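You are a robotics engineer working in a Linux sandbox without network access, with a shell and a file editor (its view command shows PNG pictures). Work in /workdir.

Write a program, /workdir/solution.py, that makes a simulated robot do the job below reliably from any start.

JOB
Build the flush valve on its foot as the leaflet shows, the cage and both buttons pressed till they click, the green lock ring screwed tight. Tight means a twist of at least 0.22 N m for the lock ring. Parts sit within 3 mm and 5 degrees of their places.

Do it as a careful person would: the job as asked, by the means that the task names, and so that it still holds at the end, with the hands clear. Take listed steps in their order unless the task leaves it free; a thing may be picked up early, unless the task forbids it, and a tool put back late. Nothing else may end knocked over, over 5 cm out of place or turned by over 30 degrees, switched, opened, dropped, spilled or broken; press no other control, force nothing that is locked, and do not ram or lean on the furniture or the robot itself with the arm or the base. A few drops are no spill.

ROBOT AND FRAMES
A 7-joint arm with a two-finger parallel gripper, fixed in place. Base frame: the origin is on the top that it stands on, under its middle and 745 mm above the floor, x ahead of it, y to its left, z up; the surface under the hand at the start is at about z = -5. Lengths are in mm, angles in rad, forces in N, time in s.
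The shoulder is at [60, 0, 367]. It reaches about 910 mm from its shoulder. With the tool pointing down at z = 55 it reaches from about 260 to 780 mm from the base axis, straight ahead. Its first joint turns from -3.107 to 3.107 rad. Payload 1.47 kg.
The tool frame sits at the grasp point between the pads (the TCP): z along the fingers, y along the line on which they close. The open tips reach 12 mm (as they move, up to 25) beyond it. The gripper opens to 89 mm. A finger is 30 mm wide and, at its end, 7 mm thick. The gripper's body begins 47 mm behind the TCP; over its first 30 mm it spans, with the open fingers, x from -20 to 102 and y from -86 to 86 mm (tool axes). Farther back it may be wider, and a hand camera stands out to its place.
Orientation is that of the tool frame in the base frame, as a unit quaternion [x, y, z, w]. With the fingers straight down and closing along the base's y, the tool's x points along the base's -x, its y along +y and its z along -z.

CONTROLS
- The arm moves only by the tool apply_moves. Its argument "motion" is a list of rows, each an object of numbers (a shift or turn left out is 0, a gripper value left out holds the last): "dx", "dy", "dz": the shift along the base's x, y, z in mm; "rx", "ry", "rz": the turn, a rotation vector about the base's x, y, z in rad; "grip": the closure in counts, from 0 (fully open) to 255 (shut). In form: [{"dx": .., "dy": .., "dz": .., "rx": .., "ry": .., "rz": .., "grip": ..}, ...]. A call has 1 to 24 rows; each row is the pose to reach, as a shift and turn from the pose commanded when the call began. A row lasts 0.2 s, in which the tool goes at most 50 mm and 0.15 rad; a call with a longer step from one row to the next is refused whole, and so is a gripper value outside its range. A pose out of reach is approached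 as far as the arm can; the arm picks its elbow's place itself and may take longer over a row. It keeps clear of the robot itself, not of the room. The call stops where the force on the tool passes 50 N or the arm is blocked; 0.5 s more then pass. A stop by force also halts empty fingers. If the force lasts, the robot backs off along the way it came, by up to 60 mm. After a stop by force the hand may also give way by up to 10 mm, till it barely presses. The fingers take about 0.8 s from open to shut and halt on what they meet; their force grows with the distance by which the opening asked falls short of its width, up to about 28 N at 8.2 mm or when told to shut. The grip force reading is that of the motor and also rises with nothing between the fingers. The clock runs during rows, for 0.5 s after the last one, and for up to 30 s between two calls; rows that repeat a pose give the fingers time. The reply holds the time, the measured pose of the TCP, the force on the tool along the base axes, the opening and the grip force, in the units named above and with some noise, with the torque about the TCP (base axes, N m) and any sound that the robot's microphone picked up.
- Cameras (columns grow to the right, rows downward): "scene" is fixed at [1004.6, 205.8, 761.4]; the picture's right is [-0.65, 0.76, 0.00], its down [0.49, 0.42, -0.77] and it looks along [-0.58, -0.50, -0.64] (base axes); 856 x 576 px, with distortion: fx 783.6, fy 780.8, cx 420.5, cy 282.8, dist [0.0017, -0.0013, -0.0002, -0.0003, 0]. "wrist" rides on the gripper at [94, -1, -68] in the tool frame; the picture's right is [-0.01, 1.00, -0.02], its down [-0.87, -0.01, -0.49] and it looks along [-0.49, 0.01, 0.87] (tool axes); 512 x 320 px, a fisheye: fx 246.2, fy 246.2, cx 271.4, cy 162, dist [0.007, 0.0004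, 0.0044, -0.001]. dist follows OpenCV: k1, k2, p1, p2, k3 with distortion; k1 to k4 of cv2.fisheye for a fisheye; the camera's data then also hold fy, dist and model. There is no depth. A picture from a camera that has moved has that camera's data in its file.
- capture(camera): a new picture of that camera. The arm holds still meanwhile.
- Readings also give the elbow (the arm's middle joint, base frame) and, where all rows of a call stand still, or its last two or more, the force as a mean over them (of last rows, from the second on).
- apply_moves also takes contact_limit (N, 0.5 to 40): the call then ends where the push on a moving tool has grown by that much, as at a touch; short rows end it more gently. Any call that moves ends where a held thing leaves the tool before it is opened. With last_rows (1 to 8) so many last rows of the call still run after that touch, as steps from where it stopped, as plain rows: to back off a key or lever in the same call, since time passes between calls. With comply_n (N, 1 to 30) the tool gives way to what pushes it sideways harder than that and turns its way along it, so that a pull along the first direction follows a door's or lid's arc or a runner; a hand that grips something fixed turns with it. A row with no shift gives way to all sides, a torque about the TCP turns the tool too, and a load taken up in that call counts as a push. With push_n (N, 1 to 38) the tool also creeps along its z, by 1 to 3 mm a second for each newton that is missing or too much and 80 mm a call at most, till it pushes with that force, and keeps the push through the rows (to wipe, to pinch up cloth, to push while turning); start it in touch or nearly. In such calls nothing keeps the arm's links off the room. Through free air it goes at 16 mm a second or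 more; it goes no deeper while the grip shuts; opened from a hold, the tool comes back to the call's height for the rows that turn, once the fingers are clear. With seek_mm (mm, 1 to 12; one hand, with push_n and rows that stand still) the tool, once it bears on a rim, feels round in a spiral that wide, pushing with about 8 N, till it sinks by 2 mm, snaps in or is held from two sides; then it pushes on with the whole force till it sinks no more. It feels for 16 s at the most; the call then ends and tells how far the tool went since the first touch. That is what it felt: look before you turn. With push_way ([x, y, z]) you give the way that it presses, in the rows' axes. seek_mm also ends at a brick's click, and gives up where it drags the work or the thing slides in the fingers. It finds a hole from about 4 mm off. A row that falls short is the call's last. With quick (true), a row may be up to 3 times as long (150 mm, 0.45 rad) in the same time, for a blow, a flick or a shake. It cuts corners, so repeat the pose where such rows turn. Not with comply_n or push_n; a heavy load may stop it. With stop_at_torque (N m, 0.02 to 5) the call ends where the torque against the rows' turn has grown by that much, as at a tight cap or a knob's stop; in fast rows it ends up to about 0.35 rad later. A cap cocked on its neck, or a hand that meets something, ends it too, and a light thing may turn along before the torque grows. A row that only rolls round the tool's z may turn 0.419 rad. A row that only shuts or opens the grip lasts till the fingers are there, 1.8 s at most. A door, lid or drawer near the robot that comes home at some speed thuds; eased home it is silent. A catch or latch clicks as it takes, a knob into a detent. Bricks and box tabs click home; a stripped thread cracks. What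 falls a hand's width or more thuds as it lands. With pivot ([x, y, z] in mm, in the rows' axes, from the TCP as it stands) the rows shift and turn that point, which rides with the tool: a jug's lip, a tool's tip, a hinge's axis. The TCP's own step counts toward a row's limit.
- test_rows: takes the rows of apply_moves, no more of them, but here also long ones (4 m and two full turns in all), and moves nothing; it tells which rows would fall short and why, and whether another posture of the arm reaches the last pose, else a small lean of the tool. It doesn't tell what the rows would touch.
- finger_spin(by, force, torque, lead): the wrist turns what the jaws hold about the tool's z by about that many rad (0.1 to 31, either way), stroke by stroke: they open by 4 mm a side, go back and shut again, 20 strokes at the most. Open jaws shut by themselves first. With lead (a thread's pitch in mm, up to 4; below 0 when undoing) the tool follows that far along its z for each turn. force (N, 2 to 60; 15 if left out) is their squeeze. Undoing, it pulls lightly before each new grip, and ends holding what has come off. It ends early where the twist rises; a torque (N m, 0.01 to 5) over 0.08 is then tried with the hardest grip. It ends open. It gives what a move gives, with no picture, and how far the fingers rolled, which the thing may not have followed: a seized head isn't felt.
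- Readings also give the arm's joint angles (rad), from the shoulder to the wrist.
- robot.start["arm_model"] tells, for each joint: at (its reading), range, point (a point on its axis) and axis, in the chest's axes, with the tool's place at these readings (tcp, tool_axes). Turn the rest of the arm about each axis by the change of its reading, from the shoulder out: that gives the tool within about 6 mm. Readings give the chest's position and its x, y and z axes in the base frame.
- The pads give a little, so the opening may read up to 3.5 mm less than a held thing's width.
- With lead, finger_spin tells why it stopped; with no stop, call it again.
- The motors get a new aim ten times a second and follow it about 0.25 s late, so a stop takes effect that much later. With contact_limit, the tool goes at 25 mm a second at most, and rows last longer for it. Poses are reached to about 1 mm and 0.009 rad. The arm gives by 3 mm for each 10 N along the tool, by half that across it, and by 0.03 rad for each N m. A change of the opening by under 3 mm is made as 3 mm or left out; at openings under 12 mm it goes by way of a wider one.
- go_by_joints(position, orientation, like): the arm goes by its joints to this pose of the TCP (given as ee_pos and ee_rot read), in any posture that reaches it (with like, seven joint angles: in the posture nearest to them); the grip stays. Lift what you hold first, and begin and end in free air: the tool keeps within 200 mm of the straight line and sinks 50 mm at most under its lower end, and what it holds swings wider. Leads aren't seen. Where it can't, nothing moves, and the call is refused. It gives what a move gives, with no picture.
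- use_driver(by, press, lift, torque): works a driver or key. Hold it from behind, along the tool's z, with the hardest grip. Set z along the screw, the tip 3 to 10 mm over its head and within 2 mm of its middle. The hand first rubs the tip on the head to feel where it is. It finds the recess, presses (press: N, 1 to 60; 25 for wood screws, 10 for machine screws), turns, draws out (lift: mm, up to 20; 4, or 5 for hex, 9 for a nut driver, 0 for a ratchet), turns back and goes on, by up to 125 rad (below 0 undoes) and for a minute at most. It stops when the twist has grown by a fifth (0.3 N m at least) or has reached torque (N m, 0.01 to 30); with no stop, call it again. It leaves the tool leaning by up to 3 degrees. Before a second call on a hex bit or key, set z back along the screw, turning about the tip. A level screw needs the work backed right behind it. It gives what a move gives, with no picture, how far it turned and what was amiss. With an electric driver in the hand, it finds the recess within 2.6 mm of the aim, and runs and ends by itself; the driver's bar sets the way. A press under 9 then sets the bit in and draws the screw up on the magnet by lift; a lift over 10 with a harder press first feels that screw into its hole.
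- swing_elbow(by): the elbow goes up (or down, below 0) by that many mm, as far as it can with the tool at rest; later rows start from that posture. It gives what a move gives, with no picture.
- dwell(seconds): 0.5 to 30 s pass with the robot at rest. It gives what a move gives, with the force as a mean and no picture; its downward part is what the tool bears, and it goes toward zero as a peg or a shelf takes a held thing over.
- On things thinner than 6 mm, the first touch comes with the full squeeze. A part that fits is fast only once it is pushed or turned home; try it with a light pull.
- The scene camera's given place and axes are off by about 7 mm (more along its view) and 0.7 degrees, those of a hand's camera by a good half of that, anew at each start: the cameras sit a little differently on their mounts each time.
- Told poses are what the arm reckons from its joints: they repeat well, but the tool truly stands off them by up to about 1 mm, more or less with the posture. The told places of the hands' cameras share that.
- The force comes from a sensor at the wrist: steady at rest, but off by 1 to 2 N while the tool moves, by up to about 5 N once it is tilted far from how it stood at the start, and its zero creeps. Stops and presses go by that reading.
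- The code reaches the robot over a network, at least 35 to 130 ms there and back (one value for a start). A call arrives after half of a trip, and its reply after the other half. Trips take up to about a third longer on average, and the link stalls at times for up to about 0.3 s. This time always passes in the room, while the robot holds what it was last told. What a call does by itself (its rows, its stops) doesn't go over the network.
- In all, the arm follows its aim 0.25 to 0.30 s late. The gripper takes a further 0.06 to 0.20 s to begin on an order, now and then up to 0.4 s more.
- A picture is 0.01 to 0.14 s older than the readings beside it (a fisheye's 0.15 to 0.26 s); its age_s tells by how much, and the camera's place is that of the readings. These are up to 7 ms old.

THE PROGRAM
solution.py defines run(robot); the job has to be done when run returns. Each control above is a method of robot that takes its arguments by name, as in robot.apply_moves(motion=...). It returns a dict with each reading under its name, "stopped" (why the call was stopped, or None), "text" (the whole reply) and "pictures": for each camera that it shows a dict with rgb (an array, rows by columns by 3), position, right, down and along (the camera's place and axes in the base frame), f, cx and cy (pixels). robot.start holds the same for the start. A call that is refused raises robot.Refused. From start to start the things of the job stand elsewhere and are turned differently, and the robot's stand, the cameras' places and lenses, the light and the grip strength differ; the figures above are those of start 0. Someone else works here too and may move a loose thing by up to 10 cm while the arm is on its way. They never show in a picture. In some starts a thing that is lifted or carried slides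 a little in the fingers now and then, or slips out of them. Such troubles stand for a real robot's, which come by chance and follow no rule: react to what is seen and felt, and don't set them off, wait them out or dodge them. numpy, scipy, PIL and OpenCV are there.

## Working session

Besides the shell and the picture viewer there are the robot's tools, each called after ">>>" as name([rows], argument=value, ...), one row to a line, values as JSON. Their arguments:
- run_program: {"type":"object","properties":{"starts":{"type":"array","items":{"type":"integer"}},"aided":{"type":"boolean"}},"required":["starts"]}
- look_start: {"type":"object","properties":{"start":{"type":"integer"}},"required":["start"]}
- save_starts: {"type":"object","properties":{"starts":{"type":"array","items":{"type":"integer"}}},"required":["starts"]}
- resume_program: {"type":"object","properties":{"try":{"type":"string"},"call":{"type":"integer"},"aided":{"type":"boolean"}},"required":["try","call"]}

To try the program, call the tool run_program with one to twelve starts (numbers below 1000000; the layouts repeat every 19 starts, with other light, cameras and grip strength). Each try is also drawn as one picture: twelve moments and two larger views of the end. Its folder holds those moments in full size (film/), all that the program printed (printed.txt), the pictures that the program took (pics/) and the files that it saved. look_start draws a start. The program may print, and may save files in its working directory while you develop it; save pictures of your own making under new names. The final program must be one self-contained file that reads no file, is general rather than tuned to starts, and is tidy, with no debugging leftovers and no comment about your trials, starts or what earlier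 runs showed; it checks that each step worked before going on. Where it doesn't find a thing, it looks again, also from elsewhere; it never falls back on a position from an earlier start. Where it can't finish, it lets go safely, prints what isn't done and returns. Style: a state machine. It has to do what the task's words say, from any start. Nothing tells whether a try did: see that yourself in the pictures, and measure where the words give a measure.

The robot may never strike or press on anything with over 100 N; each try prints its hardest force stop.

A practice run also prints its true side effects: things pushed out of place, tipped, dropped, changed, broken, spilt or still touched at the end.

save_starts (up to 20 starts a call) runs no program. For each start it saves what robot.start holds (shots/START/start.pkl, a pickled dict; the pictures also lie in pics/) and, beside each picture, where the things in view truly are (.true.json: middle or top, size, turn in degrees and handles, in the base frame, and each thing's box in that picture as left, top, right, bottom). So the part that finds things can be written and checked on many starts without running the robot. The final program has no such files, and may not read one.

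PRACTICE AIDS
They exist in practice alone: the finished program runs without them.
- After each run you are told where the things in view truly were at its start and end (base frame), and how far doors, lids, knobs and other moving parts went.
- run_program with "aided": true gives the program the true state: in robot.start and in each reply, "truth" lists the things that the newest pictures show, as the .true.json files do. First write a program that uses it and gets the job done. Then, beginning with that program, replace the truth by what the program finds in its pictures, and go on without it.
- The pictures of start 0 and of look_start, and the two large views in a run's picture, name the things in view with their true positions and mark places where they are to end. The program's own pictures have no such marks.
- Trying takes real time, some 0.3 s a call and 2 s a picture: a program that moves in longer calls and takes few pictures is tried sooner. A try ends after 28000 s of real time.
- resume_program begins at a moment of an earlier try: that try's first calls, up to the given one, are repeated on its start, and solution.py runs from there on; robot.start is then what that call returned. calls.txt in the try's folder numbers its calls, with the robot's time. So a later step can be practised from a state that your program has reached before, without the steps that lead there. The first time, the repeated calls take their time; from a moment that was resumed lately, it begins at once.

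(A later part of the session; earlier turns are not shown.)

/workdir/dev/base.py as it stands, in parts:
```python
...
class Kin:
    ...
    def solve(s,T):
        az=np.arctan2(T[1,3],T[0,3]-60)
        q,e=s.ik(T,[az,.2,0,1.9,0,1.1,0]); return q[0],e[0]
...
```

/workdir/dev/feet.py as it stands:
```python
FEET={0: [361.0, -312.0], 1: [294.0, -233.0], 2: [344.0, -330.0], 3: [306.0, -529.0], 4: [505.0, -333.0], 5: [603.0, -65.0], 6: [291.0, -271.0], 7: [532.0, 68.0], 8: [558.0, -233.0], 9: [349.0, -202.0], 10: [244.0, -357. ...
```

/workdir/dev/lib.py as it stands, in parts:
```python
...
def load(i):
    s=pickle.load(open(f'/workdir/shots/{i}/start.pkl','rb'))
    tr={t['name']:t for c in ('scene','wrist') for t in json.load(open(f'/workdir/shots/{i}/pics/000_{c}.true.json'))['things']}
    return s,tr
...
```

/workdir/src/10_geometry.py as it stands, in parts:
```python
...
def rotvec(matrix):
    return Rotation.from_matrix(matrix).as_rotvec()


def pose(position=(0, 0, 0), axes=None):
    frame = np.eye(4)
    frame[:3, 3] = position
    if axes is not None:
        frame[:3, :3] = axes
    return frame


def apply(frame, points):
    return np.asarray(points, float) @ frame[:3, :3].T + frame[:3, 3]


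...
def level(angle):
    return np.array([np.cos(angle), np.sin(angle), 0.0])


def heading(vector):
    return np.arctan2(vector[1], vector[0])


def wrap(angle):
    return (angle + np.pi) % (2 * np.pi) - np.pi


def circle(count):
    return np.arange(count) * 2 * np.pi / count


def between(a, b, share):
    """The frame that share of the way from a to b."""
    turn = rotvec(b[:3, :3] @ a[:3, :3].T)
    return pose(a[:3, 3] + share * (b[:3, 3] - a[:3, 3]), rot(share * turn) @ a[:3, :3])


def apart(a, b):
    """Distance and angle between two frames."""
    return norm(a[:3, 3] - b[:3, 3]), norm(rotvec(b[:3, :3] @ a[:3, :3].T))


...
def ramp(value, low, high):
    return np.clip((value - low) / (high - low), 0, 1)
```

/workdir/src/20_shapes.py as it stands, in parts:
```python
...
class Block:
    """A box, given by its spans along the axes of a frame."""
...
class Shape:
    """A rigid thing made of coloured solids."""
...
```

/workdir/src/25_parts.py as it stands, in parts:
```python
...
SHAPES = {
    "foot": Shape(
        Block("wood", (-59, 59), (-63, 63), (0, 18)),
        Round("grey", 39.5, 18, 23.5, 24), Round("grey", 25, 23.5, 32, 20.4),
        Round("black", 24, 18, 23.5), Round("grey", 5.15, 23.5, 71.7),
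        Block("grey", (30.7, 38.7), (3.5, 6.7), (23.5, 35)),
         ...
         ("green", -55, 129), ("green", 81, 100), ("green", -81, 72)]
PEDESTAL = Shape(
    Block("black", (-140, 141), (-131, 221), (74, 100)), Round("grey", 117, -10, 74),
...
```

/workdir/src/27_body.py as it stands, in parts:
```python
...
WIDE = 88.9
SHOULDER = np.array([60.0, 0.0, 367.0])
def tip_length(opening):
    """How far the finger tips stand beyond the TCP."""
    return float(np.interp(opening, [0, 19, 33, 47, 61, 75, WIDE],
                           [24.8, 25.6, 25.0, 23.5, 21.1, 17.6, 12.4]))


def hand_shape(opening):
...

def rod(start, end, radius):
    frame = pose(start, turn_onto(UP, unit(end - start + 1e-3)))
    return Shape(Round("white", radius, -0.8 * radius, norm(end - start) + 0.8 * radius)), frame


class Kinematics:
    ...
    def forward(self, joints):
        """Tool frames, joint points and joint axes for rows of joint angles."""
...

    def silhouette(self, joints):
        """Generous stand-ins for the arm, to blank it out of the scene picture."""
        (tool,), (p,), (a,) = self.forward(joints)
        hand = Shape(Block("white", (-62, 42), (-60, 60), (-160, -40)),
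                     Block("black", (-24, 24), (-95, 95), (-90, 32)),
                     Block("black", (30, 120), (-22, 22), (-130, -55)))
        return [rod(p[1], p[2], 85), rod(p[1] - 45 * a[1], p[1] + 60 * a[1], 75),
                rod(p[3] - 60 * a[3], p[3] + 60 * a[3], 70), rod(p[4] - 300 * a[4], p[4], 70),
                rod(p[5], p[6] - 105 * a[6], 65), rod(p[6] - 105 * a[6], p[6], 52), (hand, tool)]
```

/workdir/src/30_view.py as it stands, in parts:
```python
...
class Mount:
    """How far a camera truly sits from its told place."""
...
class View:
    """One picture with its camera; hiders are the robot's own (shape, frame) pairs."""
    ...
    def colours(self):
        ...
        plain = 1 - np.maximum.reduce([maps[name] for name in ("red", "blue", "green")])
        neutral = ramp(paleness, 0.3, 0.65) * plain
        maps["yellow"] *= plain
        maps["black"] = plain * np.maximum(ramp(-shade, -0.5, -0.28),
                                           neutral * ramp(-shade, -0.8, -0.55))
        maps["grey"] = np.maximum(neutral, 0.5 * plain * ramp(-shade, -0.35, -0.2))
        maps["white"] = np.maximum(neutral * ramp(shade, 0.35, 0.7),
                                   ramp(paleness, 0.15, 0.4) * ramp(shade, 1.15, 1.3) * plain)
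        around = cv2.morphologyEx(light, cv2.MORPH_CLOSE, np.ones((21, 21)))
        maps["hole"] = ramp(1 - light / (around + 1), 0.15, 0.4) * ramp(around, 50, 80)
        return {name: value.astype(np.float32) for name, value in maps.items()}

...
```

```bash
cd /workdir && cat src/40_world.py dev/lib.py dev/base.py
```

```text
class World:
    """What is known of where things are."""

    def __init__(self):
        self.table = -5.0
        self.places = {}
        self.doubt = {}

    def others(self, *left_out):
        return [(SHAPES[name], frame) for name, frame in self.places.items()
                if name not in left_out]

    def put(self, name, frame, doubt):
        self.places[name], self.doubt[name] = frame, doubt

    @staticmethod
    def turned(name, frame, angles):
        """The frame turned about the upright through the thing's middle."""
        if upright(frame) and name not in KEYED:
            return [frame]
        middle = pose(apply(frame, SHAPES[name].middle))
        return [middle @ spin(angle) @ inv(middle) @ frame for angle in angles]

    def resting_fit(self, name, frame, views):
        """A fit that lets the thing move only as it can on the table."""
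        if upright(frame):
            slack, axes = [15, 15, 0, 0, 0, 0.5 * (name in KEYED)], None
        else:
            slack = [15, 15, 0, 0.5 * (name in KEYED), 0, 0.5]
            axes = rot(UP * heading(frame[:3, 2]))
        return Fit(SHAPES[name], frame, views, slack, axes, self.others(name))

    def home_in(self, view, name, frames, reach):
        """The best place near these frames, with how well it agrees with the picture."""
        shape, others = SHAPES[name], self.others(name)
        likeness, frame = match(view, shape, frames, reach, others)
        if likeness < 0.25:
            return 0.0, frame
        frames = self.turned(name, frame, np.linspace(-0.12, 0.12, 5))
        likeness, frame = match(view, shape, frames, 8, others)
        if name == "valve cage" and not upright(frame):
            frames = [frame @ spin(angle) for angle in circle(20)]
            likeness, frame = match(view, shape, frames, 4, others)
        fit = self.resting_fit(name, frame, [view])
        refine([fit], (4, 3, 2, 2) if view.fisheye else (2, 2))
        return likeness * ramp(fit.support, 0.1, 0.55), fit.frame

    def search(self, view, name):
        """The best place for the thing anywhere in the picture."""
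        shape, look, others = SHAPES[name], LOOKS[name], self.others(name)
        found = []
        for pixel in blobs(view, look.colour, look.size, self.table + 15, 10, others):
            for rest in look.rests:
                middle = apply(rest, shape.middle)
                spot = view.on_level(pixel, self.table + middle[2])[0]
                frames = self.turned(name, shifted(rest, spot - middle), circle(19))
                likeness, frame = match(view, shape, frames, 0.7 * shape.span + 8, others)
                found.append((likeness, frame, 1.0 if rest is look.rests[0] else 0.85))
        best = 0.0, None
        for _, frame, odds in sorted(found, key=lambda item: -item[0])[:3]:
            score, frame = self.home_in(view, name, self.turned(name, frame, circle(36)), 12)
            if score * odds > best[0]:
                best = score * odds, frame
        return best

    def share_seen(self, view, name):
        """How much of the thing, at its known place, the picture should show."""
        shape = SHAPES[name]
        points = apply(self.places[name], shape.edges(UP * 1e3)[0][::5])
        return view.shows(points, self.others(name)).mean()

    def find_leaflet(self, view):
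        """Find the leaflet by the coloured patches of its drawings."""
        patches = apply(PAGE, [(0, y, z) for _, y, z in PRINT])
        paper = apply(PAGE, [(0, y, z) for y in (-200, -120, -40, 40, 120, 200)
                             for z in (10, 140, 295)])
        turns = np.array([rot(UP * angle) for angle in circle(180)])
        frames = []
        for (colour, _, _), patch in zip(PRINT, patches):
            mask = (view.colours[colour] > 0.5).astype(np.uint8)
            _, _, stats, centres = cv2.connectedComponentsWithStats(mask)
            for centre in centres[np.argsort(-stats[:, 4])[1:16]]:
                spot = view.on_level(centre, self.table + patch[2])[0]
                frames += [pose(spot - turn @ patch, turn) for turn in turns]
        if not frames:
            return False
        frames = np.array(frames)

        def sample(colour, points):
            world = np.einsum("nij,pj->npi", frames[:, :3, :3], points) + frames[:, None, :3, 3]
            image = cv2.GaussianBlur(view.colours[colour], (0, 0), 2)
            return cv2.remap(image, view.project(world).astype(np.float32), None,
                             cv2.INTER_LINEAR).mean(1)

        score = np.mean([sample(p[0], patch[None]) for p, patch in zip(PRINT, patches)], axis=0)
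        score *= np.sqrt(sample("white", paper))
        fit = Fit(SHAPES["leaflet"], frames[score.argmax()], [view], [9, 9, 0.3, 0, 0, 0.1])
        refine([fit], (6, 4, 3, 2))
        if score.max() > 0.33 and fit.support > 0.25:
            self.put("leaflet", shifted(fit.frame, UP * (self.table - fit.frame[2, 3])), 8)
        return "leaflet" in self.places

    def survey(self, view, names):
        """Check the known ones of these things against the picture and look for the rest."""
        eye = view.frame[:3, 3]

        def doubt(frame):
            return norm(frame[:3, 3] - eye) / 150

        for name in names:
            frame = self.places.get(name)
            if frame is None or (view.fisheye and doubt(frame) > 2.8):
                continue
            share = self.share_seen(view, name)
            if share < 0.5:
                continue
            score, seen = self.home_in(view, name, [frame], 6 + 2 * max(doubt(frame), self.doubt[name]))
            if score < 0.35:
                if share > 0.8:
                    del self.places[name]
            elif doubt(seen) < self.doubt[name] + 0.5 or apart(seen, frame)[0] > 2 * doubt(seen):
                self.put(name, seen, doubt(seen))
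        for needed in (0.65, 0.45):
            for name in names:
                if name not in self.places:
                    score, frame = self.search(view, name)
                    if score > needed and not (view.fisheye and doubt(frame) > 4.5):
                        self.put(name, frame, doubt(frame))


import glob,pickle,json,sys,time
for _f in sorted(glob.glob('/workdir/src/*.py')): exec(compile(open(_f).read(),_f,'exec'))
np.set_printoptions(precision=2,suppress=True,linewidth=170)
def virt(v,c,half,n):
    F=v.frame; c=np.asarray(c,float)
    z=unit(c-F[:3,3]); x=unit(F[:3,0]-z*(z@F[:3,0])); y=np.cross(z,x)
    if v.fisheye and y[2]>0: x,y=-x,-y
    g=(np.arange(n)+.5-n/2)*2*half/n
    uv=v.project(c+g[None,:,None]*x+g[:,None,None]*y).astype(np.float32)
    im=cv2.remap(v.rgb[:,:,::-1].astype(np.uint8),uv[...,0],uv[...,1],cv2.INTER_CUBIC)
    d=norm(c-F[:3,3])
    def f(Q):
        Q=Q-F[:3,3]; return np.stack([Q@x,Q@y],-1)*(d/(Q@z))[...,None]*n/2/half+n/2-.5
    return im,f
def overlay(v,shape,T,n=400,half=None,others=(),c=None,col=(255,0,255)):
    im,f=virt(v,apply(T,shape.middle) if c is None else c,half or shape.span*1.1,n)
    P,_,g=v.outline(shape,T,others)
    for u in f(apply(T,P[g>0])): cv2.circle(im,(int(u[0]*16),int(u[1]*16)),14,col,-1,cv2.LINE_AA,4)
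    return im
def sheet(ims,w,name):
    while len(ims)%w: ims=ims+[ims[0]*0]
    cv2.imwrite(name,np.vstack([np.hstack(ims[i:i+w]) for i in range(0,len(ims),w)]))
def load(i):
    s=pickle.load(open(f'/workdir/shots/{i}/start.pkl','rb'))
    tr={t['name']:t for c in ('scene','wrist') for t in json.load(open(f'/workdir/shots/{i}/pics/000_{c}.true.json'))['things']}
    return s,tr
def draw(im,v,shape,T,col=(255,0,255),sc=1):
    P,_,g=v.outline(shape,T)
    for u in v.project(apply(T,P[g>0])): cv2.circle(im,tuple((((u+.5)*sc-.5)*16).astype(int).tolist()),12,col,-1,cv2.LINE_AA,4)
def colmap(v):
    c=v.colours; return np.clip(sum(c[k][...,None]*np.array(x) for k,x in dict(red=(0,0,255),blue=(255,0,0),green=(0,200,0),yellow=(0,255,255),black=(120,0,120),grey=(100,100,100),white=(150,150,150)).items()),0,255).astype(np.uint8)
import numpy as np, cv2, pickle
from scipy.spatial.transform import Rotation as Rot
UP=np.array([0,0,1.])
def unit(v):
    v=np.asarray(v,float); return v/(np.linalg.norm(v,axis=-1,keepdims=True)+1e-12)
def rot(v): return cv2.Rodrigues(np.asarray(v,float))[0]
def rotvec(R): return Rot.from_matrix(R).as_rotvec()
def pose(p=(0,0,0),R=None):
    T=np.eye(4); T[:3,3]=p
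    if R is not None: T[:3,:3]=R
    return T
def down(az):
    c,s=np.cos(az),np.sin(az)
    return np.array([[c,s,0],[s,-c,0],[0,0,-1.]])
def app(T,P): return P@T[:3,:3].T+T[:3,3]
inv=np.linalg.inv
class Arm:
    def __init__(s,robot):
        s.r=robot; s.take(robot.start); s.cmd=s.T.copy(); s.shots=[]
    def take(s,r):
        s.last=r; s.T=pose(r['ee_pos'],Rot.from_quat(r['ee_rot']).as_matrix()); s.q=np.array(r['joint angles'])
        if r['stopped']: print('STOP',r['stopped']); s.cmd=s.T.copy()
        return r
    def rows(s,T,step=40,turn=.14):
        d=T[:3,3]-s.cmd[:3,3]; w=rotvec(T[:3,:3]@s.cmd[:3,:3].T)
        n=max(1,int(np.ceil(max(np.linalg.norm(d)/step,np.linalg.norm(w)/turn))))
        return [dict(zip(('dx','dy','dz','rx','ry','rz'),map(float,np.r_[d,w]*k/n))) for k in range(1,n+1)]
    def move(s,T,step=40,turn=.14,**kw):
        while True:
            rows=s.rows(T,step,turn); more=len(rows)>24; rows=rows[:24]
            v=np.array(list(rows[-1].values()))
            s.cmd=pose(s.cmd[:3,3]+v[:3],rot(v[3:])@s.cmd[:3,:3])
            r=s.take(s.r.apply_moves(motion=rows,**kw))
            if r['stopped'] or not more: return r
    def grip(s,g): return s.take(s.r.apply_moves(motion=[{'grip':g}]))
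    def joints(s,T,like=None):
        kw={} if like is None else {'like':[float(x) for x in like]}
        r=s.take(s.r.go_by_joints(position=T[:3,3].tolist(),orientation=Rot.from_matrix(T[:3,:3]).as_quat().tolist(),**kw))
        if not r['stopped']: s.cmd=T.copy()
        return r
    def shot(s,tag,cam='wrist'):
        r=s.r.capture(camera=cam); p=r['pictures'][cam]
        s.shots.append(dict(tag=tag,pic=p,T=s.T.copy(),q=s.q,opening=s.last['opening'],truth=r.get('truth'))); pickle.dump(s.shots,open('shots.pkl','wb')); return r
class Kin:
    def __init__(s,start):
        m=start['arm_model']; o=np.array([0,0,367.])
        s.q0=np.array(m['at']); s.lo,s.hi=np.array(m['range']).T
        s.pt=np.array(m['point'])+o; s.ax=unit(m['axis']); s.T0=pose(np.array(m['tcp'])+o,np.array(m['tool_axes']).T)
        s.K=np.array([np.cross(np.eye(3),a) for a in s.ax])
    def fk(s,q):
        q=np.atleast_2d(q); n=len(q); R=np.tile(np.eye(3),(n,1,1)); t=np.zeros((n,3)); P=[];A=[]
        for j in range(7):
            P.append(R@s.pt[j]+t); A.append(R@s.ax[j]); d=(q[:,j]-s.q0[j])[:,None,None]
            R=R@(np.eye(3)+np.sin(d)*s.K[j]+(1-np.cos(d))*(s.K[j]@s.K[j])); t=P[-1]-R@s.pt[j]
        T=np.tile(np.eye(4),(n,1,1)); T[:,:3,:3]=R@s.T0[:3,:3]; T[:,:3,3]=R@s.T0[:3,3]+t
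        return T,np.stack(P,1),np.stack(A,1)
    def ik(s,T,q,it=60,w=np.array([1,1,.3,1,1,1,1.])):
        T=T.reshape(-1,4,4); q=np.array(np.broadcast_to(q,(len(T),7)),float)
        for _ in range(it):
            F,P,A=s.fk(q); e=np.c_[(T[:,:3,3]-F[:,:3,3])/300,Rot.from_matrix(T[:,:3,:3]@F[:,:3,:3].transpose(0,2,1)).as_rotvec()]
            J=np.concatenate([np.cross(A,F[:,None,:3,3]-P)/300,A],2).transpose(0,2,1)*w
            dq=w*(J.transpose(0,2,1)@np.linalg.solve(J@J.transpose(0,2,1)+1e-3*np.eye(6),e[...,None]))[...,0]
            dq/=np.maximum(1,abs(dq).max(1,keepdims=True)/.4); q+=dq
            q[:,6]=(q[:,6]+np.pi)%(2*np.pi)-np.pi; q[:,:6]=np.clip(q[:,:6],s.lo[:6],s.hi[:6])
        return q,np.linalg.norm(e,axis=1)
    def solve(s,T):
        az=np.arctan2(T[1,3],T[0,3]-60)
        q,e=s.ik(T,[az,.2,0,1.9,0,1.1,0]); return q[0],e[0]
class View:
    def __init__(s,p,T=None):
        s.rgb=p['rgb']; s.f=np.array([p['f'],p.get('fy',p['f'])]); s.c=np.array([p['cx'],p['cy']]); s.k=np.array(p['dist']); s.fish=p['model']=='fisheye'
        u,_,v=np.linalg.svd(np.c_[p['right'],p['down'],p['along']]); s.T=pose(p['position'],u@v) if T is None else T
    def project(s,P,T=None):
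        T=s.T if T is None else T
        Q=(np.asarray(P,float)-T[:3,3])@T[:3,:3]; k=s.k
        if s.fish:
            r=np.hypot(Q[...,0],Q[...,1])+1e-9; t=np.arctan2(r,Q[...,2]); t2=t*t
            m=Q[...,:2]*(t*(1+t2*(k[0]+t2*(k[1]+t2*(k[2]+t2*k[3]))))/r)[...,None]
        else:
            z=np.maximum(Q[...,2],1); x,y=Q[...,0]/z,Q[...,1]/z; r2=x*x+y*y; g=1+r2*(k[0]+r2*(k[1]+r2*k[4]))
            m=np.stack([x*g+2*k[2]*x*y+k[3]*(r2+2*x*x),y*g+k[2]*(r2+2*y*y)+2*k[3]*x*y],-1)
        return m*s.f+s.c
    def rays(s,uv):
        uv=np.asarray(uv,float).reshape(-1,1,2); K=np.array([[s.f[0],0,s.c[0]],[0,s.f[1],s.c[1]],[0,0,1]])
        m=(cv2.fisheye.undistortPoints(uv,K,s.k) if s.fish else cv2.undistortPoints(uv,K,s.k))[:,0]
        return unit(np.c_[m,np.ones(len(m))])@s.T[:3,:3].T
    def onplane(s,uv,z):
        d=s.rays(uv); return s.T[:3,3]+d*((z-s.T[2,3])/d[:,2])[:,None]
```

View /workdir/start0/pics/000_scene.png

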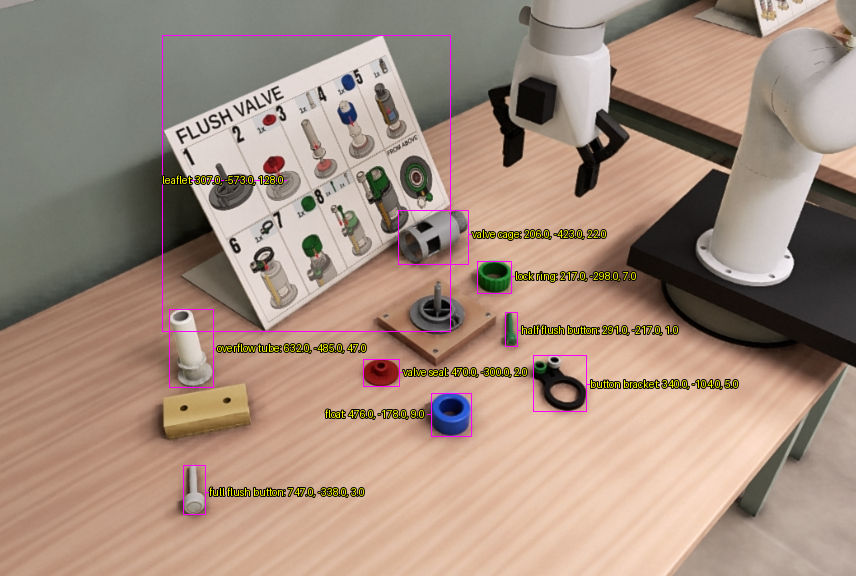

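```bash
cd /workdir && ls v | head -80; cat dev/t_scene.py dev/t_all.py dev/feet.py; cat solution.py; ls runs/*; cat shots/0/pics/000_scene.true.json | head -60
```

```text
a.png
b.png
leaf.png
sc0.png
sc12.png
sc16.png
sc4.png
sc8.png
from lib import *
from feet import FEET
def one(i):
    s,tr=load(i); m=Mount(); v=View(s['pictures']['scene'],m,Kinematics(s).silhouette(s['joint angles'])+[(PEDESTAL,np.eye(4))])
    for j in range(i%19,60,19):
        for n,t in load(j)[1].items(): tr.setdefault(n,t)
    tr['foot']={'centre':FEET[i%19]}
    w=World(); t0=time.time(); w.find_leaflet(v); sc={}
    orig=w.search
    def srch(v,n):
        r=orig(v,n); sc[n]=r[0]; return r
    w.search=srch; w.survey(v,list(LOOKS))
    err={n:apply(f,SHAPES[n].middle)[:2]-tr[n]['centre'][:2] for n,f in w.places.items() if n in tr}
    med=np.median(list(err.values()),0); o=''
    for n in ['leaflet',*LOOKS]:
        e=norm(err[n]-med) if n in err else -1
        o+=f" {int(100*sc.get(n,0)):2d}"+(('MISS' if n not in tr or v.shows(np.array([[*tr[n]['centre'][:2],20.]]))[0] else 'hid ') if n not in w.places else f'!{e:3.0f}' if e>(35 if n=='foot' else 15) else '    ')
    return f'{i:2d}{o} {time.time()-t0:.0f}s'
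if __name__=='__main__':
    from multiprocessing import Pool
    cv2.setNumThreads(1)
    print('   leaf   foot   seal   float  ring   cage   tube   brack  half   full   stand')
    for r in Pool(2).imap(one,eval(sys.argv[1])):
        if '!' in r or 'MISS' in r or 'hid' in r: print(r)
from lib import *
def one(i):
    s,tr=load(i); m=Mount(); v=View(s['pictures']['scene'],m,Kinematics(s).silhouette(s['joint angles'])+[(PEDESTAL,np.eye(4))])
    w=World(); w.find_leaflet(v); w.survey(v,list(LOOKS)); im=s['pictures']['scene']['rgb'][:,:,::-1].copy()
    for n,f in w.places.items(): draw(im,v,SHAPES[n],f)
    for b in blobs(v,'hole',7,10,10,w.others('button stand')): cv2.circle(im,tuple(b.astype(int).tolist()),8,(255,255,0),2)
    cv2.putText(im,str(i),(10,40),0,1.2,(0,0,255),3)
    return cv2.resize(im,None,fx=.6,fy=.6,interpolation=cv2.INTER_AREA)
from multiprocessing import Pool
cv2.setNumThreads(1)
sheet(Pool(2).map(one,eval(sys.argv[1])),3,'../v/a.png')
FEET={0: [361.0, -312.0], 1: [294.0, -233.0], 2: [344.0, -330.0], 3: [306.0, -529.0], 4: [505.0, -333.0], 5: [603.0, -65.0], 6: [291.0, -271.0], 7: [532.0, 68.0], 8: [558.0, -233.0], 9: [349.0, -202.0], 10: [244.0, -357.0], 11: [344.0, 365.0], 12: [345.0, -92.0], 13: [327.0, -191.0], 14: [237.0, -313.0], 15: [365.0, -271.0], 16: [469.0, 198.0], 17: [321.0, -188.0], 18: [394.0, -140.0], 19: [343.0, -308.0]}import sys; sys.path.insert(0,'/workdir/dev')
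from base import *
np.set_printoptions(precision=2,suppress=True)
def run(robot):
    a=Arm(robot); k=Kin(robot.start)
    v=View(robot.start['pictures']['scene'])
    p=v.T[:3,3]+v.rays([430,380])[0]*430
    d=unit(p-v.T[:3,3]); side=unit(np.cross(d,UP)); z=np.cross(d,side)
    for tag,x in (('front',-d),('side',side)):
        T=pose(p,np.c_[x,np.cross(z,x),z]); q,e=k.solve(T)
        a.joints(T,q)
        for g in (0,100,200):
            a.grip(g); a.take(robot.dwell(seconds=.5)); a.shot(tag,'scene'); 
            if tag=='front': a.shot(tag)
    T=pose([520,-50,200],down(0)); a.joints(T,k.solve(T)[0])
    for g in (0,40,80,120,160,200,240):
        a.grip(g); a.move(pose([520,-50,28],down(0)))
        r=a.move(pose([520,-50,-5],down(0)),step=2,contact_limit=4)
        r2=a.take(robot.dwell(seconds=.5))
        print(g,r['opening'],r['ee_pos'],r['ft_force'],r2['ee_pos'],r2['ft_force'],r['clock'])
        a.move(pose([520,-50,28],down(0))); print(a.T[:3,3])
runs/002_start4:
calls.txt
film
film.png
pics
printed.txt
solution.py

runs/003_start14:
calls.txt
film
film.png
pics
printed.txt
shots.pkl
solution.py

runs/003_start15:
calls.txt
film
film.png
pics
printed.txt
shots.pkl
solution.py

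runs/003_start16:
calls.txt
film
film.png
pics
printed.txt
shots.pkl
solution.py

runs/003_start6:
calls.txt
film
film.png
pics
printed.txt
shots.pkl
solution.py

runs/004_start0:
calls.txt
film
film.png
pics
printed.txt
shots.pkl
solution.py
{"time_s": 0.0, "things": [{"name": "valve seal", "centre": [470.0, -300.0, 2.0], "size": [48.0, 48.0, 15.0], "yaw": -91.0, "tilt": 0, "foot_top_z": [-5.0, 10.0], "box": [363, 359, 399, 386]}, {"name": "overflow tube", "centre": [632.0, -485.0, 47.0], "size": [44.0, 44.0, 105.0], "yaw": -149.0, "tilt": 0, "foot_top_z": [-5.0, 100.0], "box": [169, 309, 213, 387]}, {"name": "float", "centre": [476.0, -178.0, 9.0], "size": [48.0, 48.0, 28.0], "yaw": -116.0, "tilt": 0, "foot_top_z": [-5.0, 23.0], "box": [431, 393, 471, 436]}, {"name": "button bracket", "centre": [340.0, -104.0, 5.0], "size": [54.0, 79.0, 20.0], "yaw": -23.0, "tilt": 0, "foot_top_z": [-5.0, 15.0], "box": [533, 355, 586, 411]}, {"name": "valve cage", "centre": [206.0, -423.0, 22.0], "size": [58.0, 64.0, 108.0], "yaw": -98.0, "tilt": 90, "foot_top_z": [-21.0, 65.0], "box": [398, 210, 468, 264]}, {"name": "lock ring", "centre": [217.0, -298.0, 7.0], "size": [50.0, 50.0, 24.0], "yaw": 122.0, "tilt": 0, "foot_top_z": [-5.0, 19.0], "box": [477, 261, 511, 293]}, {"name": "full flush button", "centre": [747.0, -338.0, 3.0], "size": [22.0, 22.0, 64.0], "yaw": -124.0, "tilt": 82, "foot_top_z": [-12.0, 18.0], "box": [183, 465, 205, 514]}, {"name": "half flush button", "centre": [291.0, -217.0, 1.0], "size": [16.0, 16.0, 64.0], "yaw": 147.0, "tilt": 86, "foot_top_z": [-11.0, 13.0], "box": [505, 312, 517, 346]}, {"name": "leaflet", "centre": [307.0, -573.0, 128.0], "size": [420.0, 193.0, 265.0], "yaw": -180.0, "tilt": 0, "foot_top_z": [-5.0, 260.0], "box": [162, 35, 450, 331]}]}
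```

View /workdir/v/leaf.png

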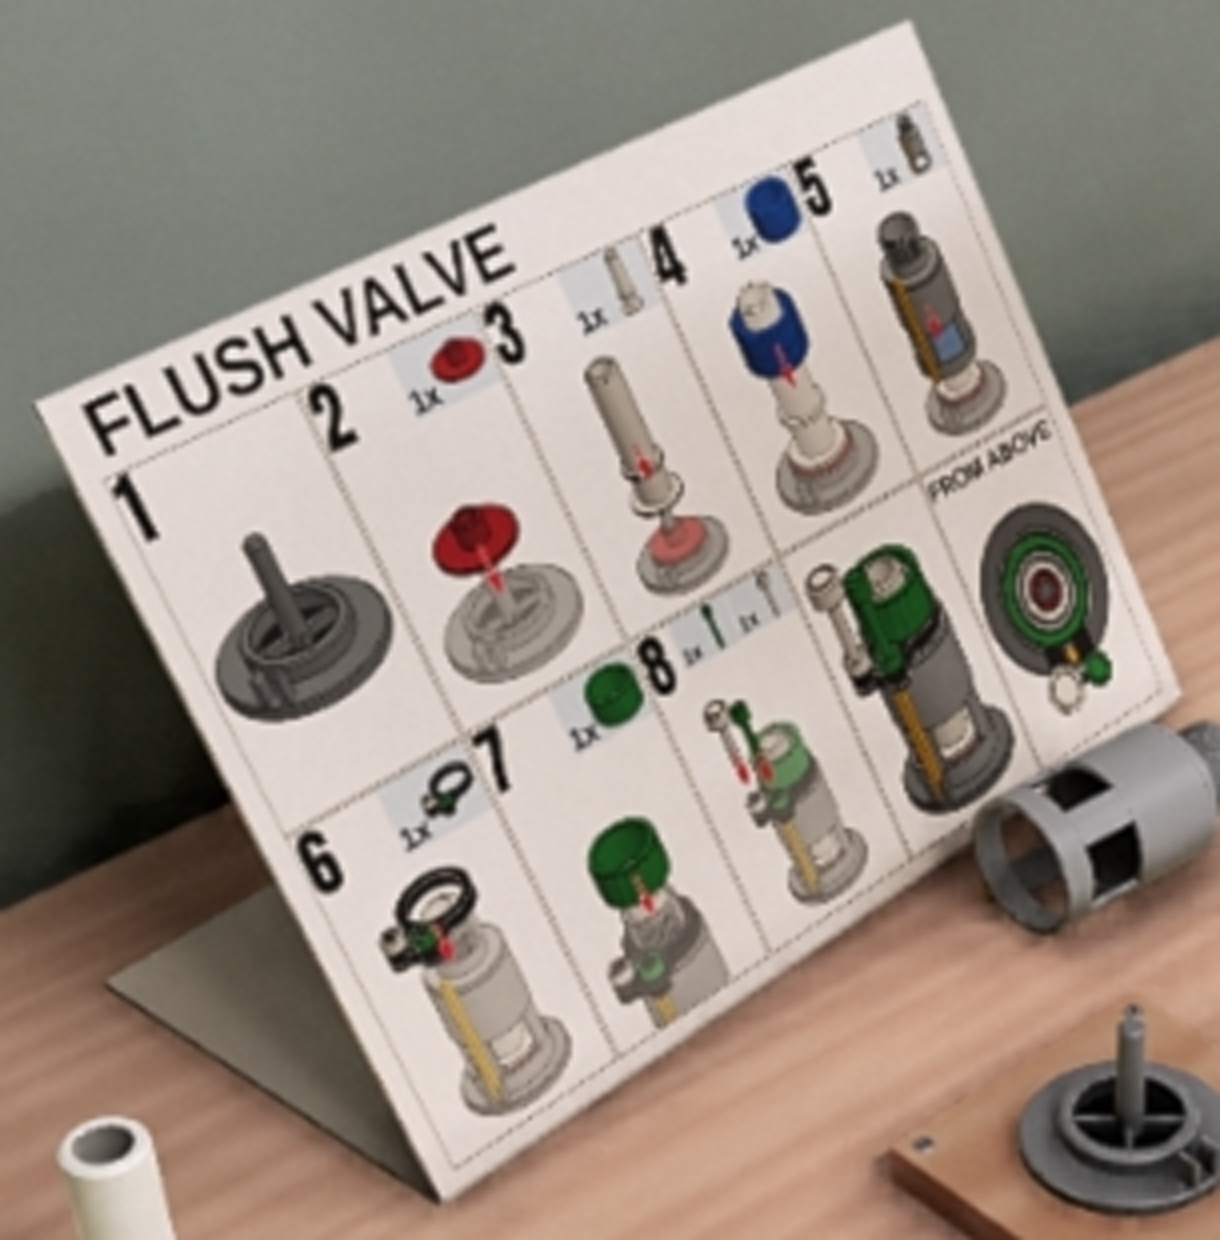

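```bash
cd /workdir/dev && export OPENBLAS_NUM_THREADS=1 && python3 -c "
from lib import *
s,tr=load(0)
print(s['arm_model']); print(s['text'])
from feet import FEET
for i in range(19):
    s,tr=load(i)
    print(i,'foot',FEET[i],' '.join(f\"{n.split()[-1][:4] if 'flush' not in n else n[:4]}:{t['centre'][0]:.0f},{t['centre'][1]:.0f}(r{np.hypot(t['centre'][0]-60,t['centre'][1]):.0f})\" for n,t in tr.items()))
"; cat ../runs/004_start0/calls.txt | head -30
```

```text
{'at': [-0.89134, -0.53913, 0.25813, 2.63667, 0.15149, 1.03585, 2.39354], 'range': [[-3.05433, 3.05433], [-2.02458, 2.05949], [-3.05433, 3.05433], [-0.05236, 3.15905], [-3.05433, 3.05433], [-1.65806, 3.10669], [-3.05433, 3.05433]], 'point': [[60.0, 0.0, 0.0], [60.0, 0.0, 0.0], [-34.5, 117.0, 251.5], [3.3, 91.5, 277.5], [256.0, -126.4, 168.3], [256.0, -126.4, 168.3], [311.6, -178.0, 71.2]], 'axis': [[0.0, 0.0, 1.0], [0.7779, 0.6284, 0.0], [-0.3226, 0.3994, 0.8582], [0.6144, 0.778, -0.1311], [0.6306, -0.5841, -0.511], [0.679, 0.7342, -0.0014], [-0.002, 0.0, -1.0]], 'slides': [False, False, False, False, False, False, False], 'tcp': [311.3, -178.0, -78.6], 'tool_axes': [[-1.0, -0.0018, 0.002], [-0.0018, 1.0, 0.0], [-0.002, 0.0, -1.0]]}
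clock: 0.0
ee_pos: [311.3, -178.0, 288.4]
ee_rot: [-0.001, 1.0, 0.0, -0.001]
ft_force: [0.0, 0.0, 0.0]
ft_torque: [0.0, 0.0, 0.0]
opening: 88.7
gripper_force: 0.1
joint angles: [-0.892, -0.539, 0.258, 2.637, 0.152, 1.037, 2.393]
elbow: [3.1, 92.0, 645.1]
chest position: [-0.0, 0.1, 367.0]
chest axes: [[1.0, -0.0001, 0.0], [0.0001, 1.0, 0.0], [0.0, 0.0, 1.0]]
0 foot [361.0, -312.0] seal:470,-300(r508) tube:632,-485(r750) floa:476,-178(r452) brac:340,-104(r299) cage:206,-423(r447) ring:217,-298(r337) full:747,-338(r766) half:291,-217(r317) leaf:307,-573(r624)
1 foot [294.0, -233.0] seal:401,-38(r343) tube:555,-154(r518) floa:370,-133(r337) brac:37,-362(r363) cage:241,-338(r383) ring:171,-256(r279) full:420,-272(r451) half:622,-329(r651) stan:538,-267(r548)
2 foot [344.0, -330.0] seal:333,-439(r517) tube:518,-461(r650) floa:486,-292(r516) brac:192,-216(r253) cage:10,-336(r340) ring:289,-236(r329) full:648,-183(r616) half:429,-438(r573) leaf:410,-631(r722)
3 foot [306.0, -529.0] seal:533,-296(r558) tube:138,-488(r494) floa:322,-412(r488) brac:436,-470(r602) cage:241,-692(r715) ring:431,-645(r744) full:94,-352(r354) half:217,-386(r417) stan:339,-196(r341)
4 foot [505.0, -333.0] seal:727,-209(r699) tube:664,-336(r691) floa:275,-365(r424) brac:498,-195(r479) cage:312,-197(r320) ring:599,-194(r573) full:624,-252(r618) half:404,-326(r474) leaf:627,-565(r800)
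5 foot [603.0, -65.0] seal:387,-176(r371) tube:215,97(r183) floa:509,61(r453) brac:690,15(r630) cage:761,-121(r711) ring:603,-253(r599) full:508,256(r516) half:526,-11(r466)
6 foot [291.0, -271.0] seal:539,-203(r520) tube:484,-282(r509) floa:312,-58(r259) brac:177,-139(r182) cage:204,-272(r308) ring:409,-293(r456) full:336,-187(r333) half:457,-163(r429) leaf:232,-475(r505) stan:620,-362(r667)
7 foot [532.0, 68.0] seal:545,228(r536) tube:692,106(r641) floa:616,293(r628) brac:468,-50(r411) cage:425,145(r393) ring:268,-53(r215) full:599,128(r554) half:735,275(r729)
8 foot [558.0, -233.0] seal:516,27(r457) tube:637,-538(r789) floa:694,-196(r664) brac:341,-120(r306) cage:692,-321(r709) ring:797,-142(r751) full:497,-293(r526) half:786,-359(r810) leaf:367,-407(r510)
9 foot [349.0, -202.0] seal:507,-27(r448) tube:639,-178(r606) floa:458,-227(r458) brac:315,-70(r264) cage:216,-312(r349) full:445,-97(r397) half:602,-11(r542) stan:609,-278(r615)
10 foot [244.0, -357.0] seal:435,-348(r512) tube:368,-412(r514) floa:0,-251(r258) brac:185,-178(r218) cage:51,-384(r384) ring:180,-450(r466) full:502,-240(r503) half:512,-635(r779) leaf:148,-648(r654)
11 foot [344.0, 365.0] seal:477,572(r708) tube:167,488(r500) floa:207,431(r455) brac:200,329(r358) cage:382,304(r443) ring:340,671(r727) full:295,521(r572) half:618,525(r766)
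12 foot [345.0, -92.0] seal:381,152(r355) tube:213,-46(r160) floa:106,-292(r296) brac:216,-189(r245) cage:479,-47(r422) ring:268,54(r215) full:482,74(r428) half:463,235(r467) leaf:485,-318(r531)
13 foot [327.0, -191.0] seal:483,-274(r504) tube:267,-31(r209) floa:371,-45(r314) brac:215,-240(r286) cage:155,-279(r295) ring:510,-106(r462) full:601,-289(r613) half:633,-25(r574) leaf:375,-447(r547)
14 foot [237.0, -313.0] seal:391,-375(r500) tube:578,-213(r560) floa:96,-452(r453) brac:299,-107(r262) cage:100,-370(r372) ring:435,-135(r399) full:477,-437(r604) half:456,-258(r473) stan:550,-302(r576) leaf:299,-597(r643)
15 foot [365.0, -271.0] seal:729,-462(r813) tube:658,-215(r635) floa:598,-229(r585) brac:477,-108(r431) cage:163,-265(r284) ring:22,-281(r284) full:644,-425(r722) half:716,-382(r759)
16 foot [469.0, 198.0] seal:744,91(r690) tube:479,102(r431) floa:592,124(r546) brac:228,224(r280) cage:390,379(r503) ring:339,180(r332) full:618,293(r630) half:738,253(r724)
17 foot [321.0, -188.0] seal:202,-291(r324) tube:571,-131(r528) floa:711,-140(r666) brac:438,-223(r439) cage:263,-26(r205) ring:27,-155(r158) full:428,-51(r372) half:502,-103(r454)
18 foot [394.0, -140.0] seal:525,31(r466) tube:457,167(r431) floa:308,-316(r402) brac:378,-261(r411) cage:96,-285(r287) ring:219,-133(r207) full:507,-155(r473) half:689,-43(r630) leaf:557,-349(r607)
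1 4.8 s go_by_joints
2 5.7 s apply_moves
3 6.8 s dwell
4 6.9 s capture
5 7.0 s capture
6 8.3 s apply_moves
7 9.4 s dwell
8 9.5 s capture
9 9.7 s capture
10 10.9 s apply_moves
11 12.0 s dwell
12 12.2 s capture
13 12.3 s capture
14 14.9 s go_by_joints
15 16.6 s apply_moves
16 17.7 s dwell
17 17.8 s capture
18 19.1 s apply_moves
19 20.2 s dwell
20 20.3 s capture
21 21.6 s apply_moves
22 22.7 s dwell
23 22.8 s capture
24 26.7 s go_by_joints
25 28.3 s apply_moves
26 30.0 s apply_moves
27 33.1 s apply_moves
28 34.2 s dwell
29 35.2 s apply_moves
30 36.3 s apply_moves
```

```bash
cd /workdir && export OPENBLAS_NUM_THREADS=1 && python3 - <<'E'
import re
p='src/30_view.py'; s=open(p).read()
old=s[s.index('        around = cv2.morphologyEx'):s.index('        maps["hole"]')]
s=s.replace(old,'''        rings = [cv2.circle(np.zeros((33, 33), np.uint8), (16, 16), r, 1) for r in (7, 11, 16)]
        around = np.max([cv2.erode(light, ring) for ring in rings], axis=0)
''')
open(p,'w').write(s)
E
cd dev && python3 t_scene.py '[3,23,25,26,41,45,49,52,22,0,1,2,8,9]'
python3 - <<'E'
from lib import *
import glob
for f in glob.glob('/workdir/runs/00[34]*/shots.pkl'):
    i=int(f.split('start')[1].split('/')[0]); s,_=load(i); k=Kinematics(s)
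    sh=pickle.load(open(f,'rb'))
    e=np.array([apart(k.forward(x['q'])[0][0],x['T']) for x in sh]); print(i,e.max(0)*[1,1000],e.mean(0)*[1,1000])
mx={}
for i in range(60):
    s,tr=load(i)
    for n,t in tr.items():
        mx.setdefault(n,[]).append((int(np.hypot(t['centre'][0]-60,t['centre'][1])),i))
for n,v in mx.items(): print(n,sorted(v)[:4],sorted(v)[-7:])
E
```

```text
   leaf   foot   seal   float  ring   cage   tube   brack  half   full   stand
45  0     87     95     94     94     65     90      8hid  84     89     88     14s
49  0     87     93     97     98     87     97     92      0hid  59      0MISS 13s
22  0     60!786 85     94     95     90     31hid  81      0hid  78     20hid  18s
 1  0     83     96     94      0hid  85     85     24hid  88     90     90     17s
 9  0     83     96     96      0hid   7hid  89     53     87     88     89     18s
15 [0.94 3.88] [0.63 2.14]
6 [1.51 2.76] [0.81 1.68]
16 [1.27 3.7 ] [0.75 1.84]
0 [0.77 2.59] [0.43 1.84]
14 [1.15 4.04] [0.56 1.69]
valve seal [(323, 17), (323, 36), (323, 55), (343, 1)] [(698, 42), (707, 11), (707, 30), (707, 49), (813, 15), (813, 34), (813, 53)]
overflow tube [(159, 12), (159, 31), (159, 50), (182, 5)] [(749, 0), (749, 19), (749, 38), (749, 57), (788, 8), (788, 27), (788, 46)]
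float [(258, 6), (258, 10), (258, 25), (258, 29)] [(628, 45), (663, 8), (663, 27), (663, 46), (665, 17), (665, 36), (665, 55)]
button bracket [(165, 44), (181, 6), (181, 25), (206, 35)] [(479, 4), (479, 23), (479, 42), (601, 3), (601, 41), (630, 5), (630, 24)]
valve cage [(187, 22), (204, 17), (204, 36), (204, 55)] [(708, 8), (708, 27), (708, 46), (711, 5), (711, 24), (715, 3), (715, 41)]
lock ring [(143, 43), (158, 17), (158, 36), (158, 55)] [(727, 49), (729, 30), (744, 3), (744, 41), (750, 8), (750, 27), (750, 46)]
full flush button [(327, 44), (333, 6), (333, 25), (353, 3)] [(722, 15), (722, 34), (722, 53), (765, 0), (765, 19), (765, 38), (765, 57)]
half flush button [(316, 0), (316, 19), (316, 38), (316, 57)] [(766, 49), (779, 10), (779, 29), (779, 48), (809, 8), (809, 27), (809, 46)]
leaflet [(502, 55), (505, 6), (509, 8), (509, 46)] [(643, 14), (643, 33), (643, 52), (653, 10), (721, 2), (721, 40), (800, 4)]
button stand [(340, 3), (340, 41), (547, 1), (570, 55)] [(639, 53), (654, 22), (666, 6), (666, 25), (734, 19), (734, 57), (741, 40)]
```

```bash
cd /workdir && python3 - <<'E'
p='src/27_body.py'; s=open(p).read()
s=s.replace('''def rod(start''','''@functools.lru_cache(None)
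def hand_balls(opening):
    """Balls (x, y, z, radius in the tool frame) that stand for the fingers and for the rest."""
    half, tip = opening / 2, tip_length(opening)
    finger = [(x, half + 3.5, tip - z, 3.5) for x in (-12.5, -4, 4, 12.5) for z in (3.5, 13, 25, 38)]
    finger += [(x, half + 8, tip - z, 7) for x in (-3, 3) for z in (14, 28, 42)]
    finger += [(0, half + 16, tip - 56, 14), (0, half + 30, tip - 75, 18)]
    finger += [(0, y, -68, 21) for y in (10, 32)]
    rest = [(0, 22, -92, 38), (0, 14, -125, 44), (42, 10, -98, 28), (0, 0, -165, 46),
            (0, 0, -205, 48), (0, 0, -250, 55)]
    finger, rest = (np.r_[balls, np.multiply(balls, (1, -1, 1, 1))] for balls in (finger, rest))
    return finger, np.r_[rest * (-1, 1, 1, 1), [(94, 0, -82, 31), (62, 0, -108, 22)]]


def rod(start''')
s=s.replace('''    def silhouette(self''','''    def inverse(self, frames, seed=None):
        """Joint angles for these tool frames, and whether each is reached."""
        frames = np.reshape(frames, (-1, 4, 4))
        joints = np.zeros((len(frames), 7)) + ([0, 0.2, 0, 1.9, 0, 1.1, 0] if seed is None else seed)
        if seed is None:
            joints[:, 0] = heading((frames[:, :3, 3] - 200 * frames[:, :3, 2] - SHOULDER).T)
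            local = self.forward(joints)[0][:, :3, :2].transpose(0, 2, 1) @ frames[:, :3, :2]
            joints[:, 6] = np.arctan2(local[:, 1, 0] - local[:, 0, 1], local[:, 0, 0] + local[:, 1, 1])
        ease = np.array([1, 1, 0.3, 1, 1, 1, 1])
        busy = np.ones(len(frames), bool)
        for _ in range(40):
            tools, points, axes = self.forward(joints[busy])
            miss = np.c_[(frames[busy, :3, 3] - tools[:, :3, 3]) / 300,
                         rotvec(frames[busy, :3, :3] @ tools[:, :3, :3].transpose(0, 2, 1))]
            slopes = np.dstack([np.cross(axes, tools[:, None, :3, 3] - points) / 300, axes])
            slopes *= ease[:, None]
            damped = slopes.transpose(0, 2, 1) @ slopes + 1e-3 * np.eye(6)
            step = ease * (slopes @ np.linalg.solve(damped, miss[..., None]))[..., 0]
            joints[busy] += step / np.maximum(1, abs(step).max(1, keepdims=True) / 0.4)
            joints[:, 6] = wrap(joints[:, 6])
            joints[:, :6] = joints[:, :6].clip(self.low[:6], self.high[:6])
            busy[busy] = norm(miss, axis=1) > 5e-4
            if not busy.any():
                break
        return joints, ~busy

    @staticmethod
    def strain(joints):
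        """How awkward each posture is: near a joint's end, folded up or stretched out."""
        return (8 * ramp(abs(joints[:, 6]), 2.3, 2.95) ** 3 + 50 * (abs(joints[:, 6]) > 2.92)
                + 3 * ramp(-joints[:, 3], -0.85, -0.45) ** 2 + 8 * ramp(joints[:, 3], 2.8, 3.15) ** 2
                + 3 * ramp(abs(joints[:, 4]), 0.9, 2.6) ** 2 + 3 * ramp(joints[:, 5], 2.0, 2.9) ** 2)

    def balls(self, joints):
        """Balls around the wrist, the forearm and the elbow, and those around the upper arm."""
        _, points, axes = self.forward(joints)
        fore = [points[:, 4] - back * axes[:, 4] for back in range(0, 360, 50)] + [points[:, 3]]
        upper = [points[:, 1] + up * axes[:, 2] for up in range(0, 300, 50)]
        return np.stack(fore, 1), np.stack(upper, 1)

    def silhouette(self''')
open(p,'w').write(s)

p='src/40_world.py'; s=open(p).read()
s=s.replace('''    @staticmethod
    def turned''','''    def gap(self, centres, radii, left_out=()):
        """For each row of balls, the least distance to the things on the table."""
        things = [(SHAPES[name], frame, self.doubt[name]) for name, frame in self.places.items()
                  if name not in left_out]
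        if "leaflet" in self.places:
            things.append((WALL, self.places["leaflet"], 0))
        least = np.full(centres.shape[:-1], 60.0)
        radii = np.broadcast_to(radii, least.shape)
        for shape, frame, doubt in things:
            near = norm(centres - apply(frame, shape.middle), axis=-1) < shape.span + radii + 60
            distance = shape.distance(frame, centres[near]) - radii[near] - doubt
            least[near] = np.minimum(least[near], distance)
        return least.min(-1)

    @staticmethod
    def turned''')
open(p,'w').write(s)
p='src/25_parts.py'; s=open(p).read()
s=s.replace('''PEDESTAL = Shape(''','''WALL = Shape(Block("grey", (-400, -215), (-900, 900), (0, 1200)))
PEDESTAL = Shape(''')
open(p,'w').write(s)
E
cat > src/50_arm.py <<'E'
# --------------------------------------------------------------------- arm

class Trouble(Exception):
    """A step did not go as it should."""


class Arm:
    """The robot's controls, in frames and millimetres."""

    def __init__(self, robot):
        self.robot, self.kinematics = robot, Kinematics(robot.start)
        self.mounts = {"scene": Mount(), "wrist": Mount()}
        self.read(robot.start)

    def read(self, reply):
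        self.tool = pose(reply["ee_pos"], Rotation.from_quat(reply["ee_rot"]).as_matrix())
        self.joints, self.force = np.array(reply["joint angles"]), np.array(reply["ft_force"])
        self.opening, self.stopped, self.text = reply["opening"], reply["stopped"], reply["text"]

    def call(self, control, **arguments):
        try:
            self.read(getattr(self.robot, control)(**arguments))
        except self.robot.Refused as refusal:
            raise Trouble(f"{control} was refused: {refusal}") from refusal

    def view(self, camera, reply=None):
        picture = (reply or self.robot.capture(camera=camera))["pictures"][camera]
        if camera == "wrist":
            hiders = [(hand_shape(self.opening), self.tool)]
        else:
            hiders = self.kinematics.silhouette(self.joints)
        return View(picture, self.mounts[camera], hiders + [(PEDESTAL, np.eye(4))])

    def rows(self, frames):
        steps = [np.r_[frame[:3, 3] - self.tool[:3, 3], rotvec(frame[:3, :3] @ self.tool[:3, :3].T)]
                 for frame in frames]
        return [dict(zip(("dx", "dy", "dz", "rx", "ry", "rz"), step.tolist())) for step in steps]

    def paced(self, frames, pace):
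        """Frames along this way, at most pace mm apart, that start and end gently."""
        frames = [self.tool, *frames]
        lengths = [max(np.divide(apart(a, b), (pace, 0.11))) for a, b in zip(frames, frames[1:])]
        marks = np.r_[0, np.cumsum(lengths)] + 1e-6 * np.arange(len(frames))
        count = int(marks[-1]) + (3 if pace * marks[-1] > 8 else 1)
        speeds = np.minimum(np.minimum(np.arange(count), np.arange(count)[::-1]) + 1, 3)
        places = np.interp(marks[-1] * speeds.cumsum() / speeds.sum(), marks, range(len(frames)))
        legs = np.minimum(places.astype(int), len(frames) - 2)
        return [between(frames[i], frames[i + 1], place - i) for i, place in zip(legs, places)]

    def follow(self, frames, pace=40):
        """Go through free air along these frames."""
        way = self.paced(frames, pace) + [frames[-1]]
        for first in range(0, len(way), 20):
            self.call("apply_moves", motion=self.rows(way[first:first + 20]))
            distance, angle = apart(self.tool, way[first:first + 20][-1])
            if self.stopped or distance > 6 or angle > 0.035:
                raise Trouble(self.stopped or "the arm fell short")

    def settle(self, frame):
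        """Make a short move and trim it until the tool stands exactly there."""
        for _ in range(3):
            distance, angle = apart(self.tool, frame)
            if distance < 0.2 and angle < 0.004:
                return
            self.follow([frame], 15)

    def feel(self, frame, limit, pace=4):
        """Go straight toward frame until something is touched; tells whether it was."""
        for _ in range(8):
            way = self.paced([frame], pace)
            self.call("apply_moves", motion=self.rows(way[:24]), contact_limit=limit)
            if self.stopped or len(way) <= 24:
                break
        return bool(self.stopped)

    def reaches(self, frames):
        try:
            return not self.robot.test_rows(motion=self.rows(frames))["would fall short"]
        except self.robot.Refused:
            return False

    def grip(self, opening):
        counts = np.interp(opening, [0, 8, 18.7, 36.9, 54, 71.8, WIDE], [255, 230, 200, 150, 100, 50, 0])
        self.call("apply_moves", motion=[{"grip": round(counts)}])


E
cat > solution.py <<'E'
import sys; sys.path.insert(0,'/workdir/dev')
from lib import *
def run(robot):
    a=Arm(robot); k=a.kinematics
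    def down(p,az,lean=0):
        y=level(az); z=rot(y*lean)@-UP; return pose(p,np.c_[np.cross(y,z),y,z])
    for p,az,lean in (([300,0,50],0,0),([900,0,50],0,0),([213,-46,100],-1.57,0),([213,-46,100],-1.57,.4),([213,-46,100],-1.57,.7),([27,-155,30],-3.3,0),([27,-155,30],-3.3,.4),([27,-155,30],-3.3,.7),([27,-155,30],-3.3,.9),([177,-139,22],-2.4,0),([177,-139,22],-2.4,.3),([177,-139,22],-2.4,.6)):
        T=down(p,az,lean); q,ok=k.inverse(T)
        r=robot.test_rows(motion=a.rows([down([400,-100,250],0),down([400,-100,250],-1.57),T@pose([0,0,-100]),T]))
        print(p,lean,q,ok,{x:r[x] for x in r if x not in('pictures','text')},r['text'][:300])
E
```

```text
(no output)
```

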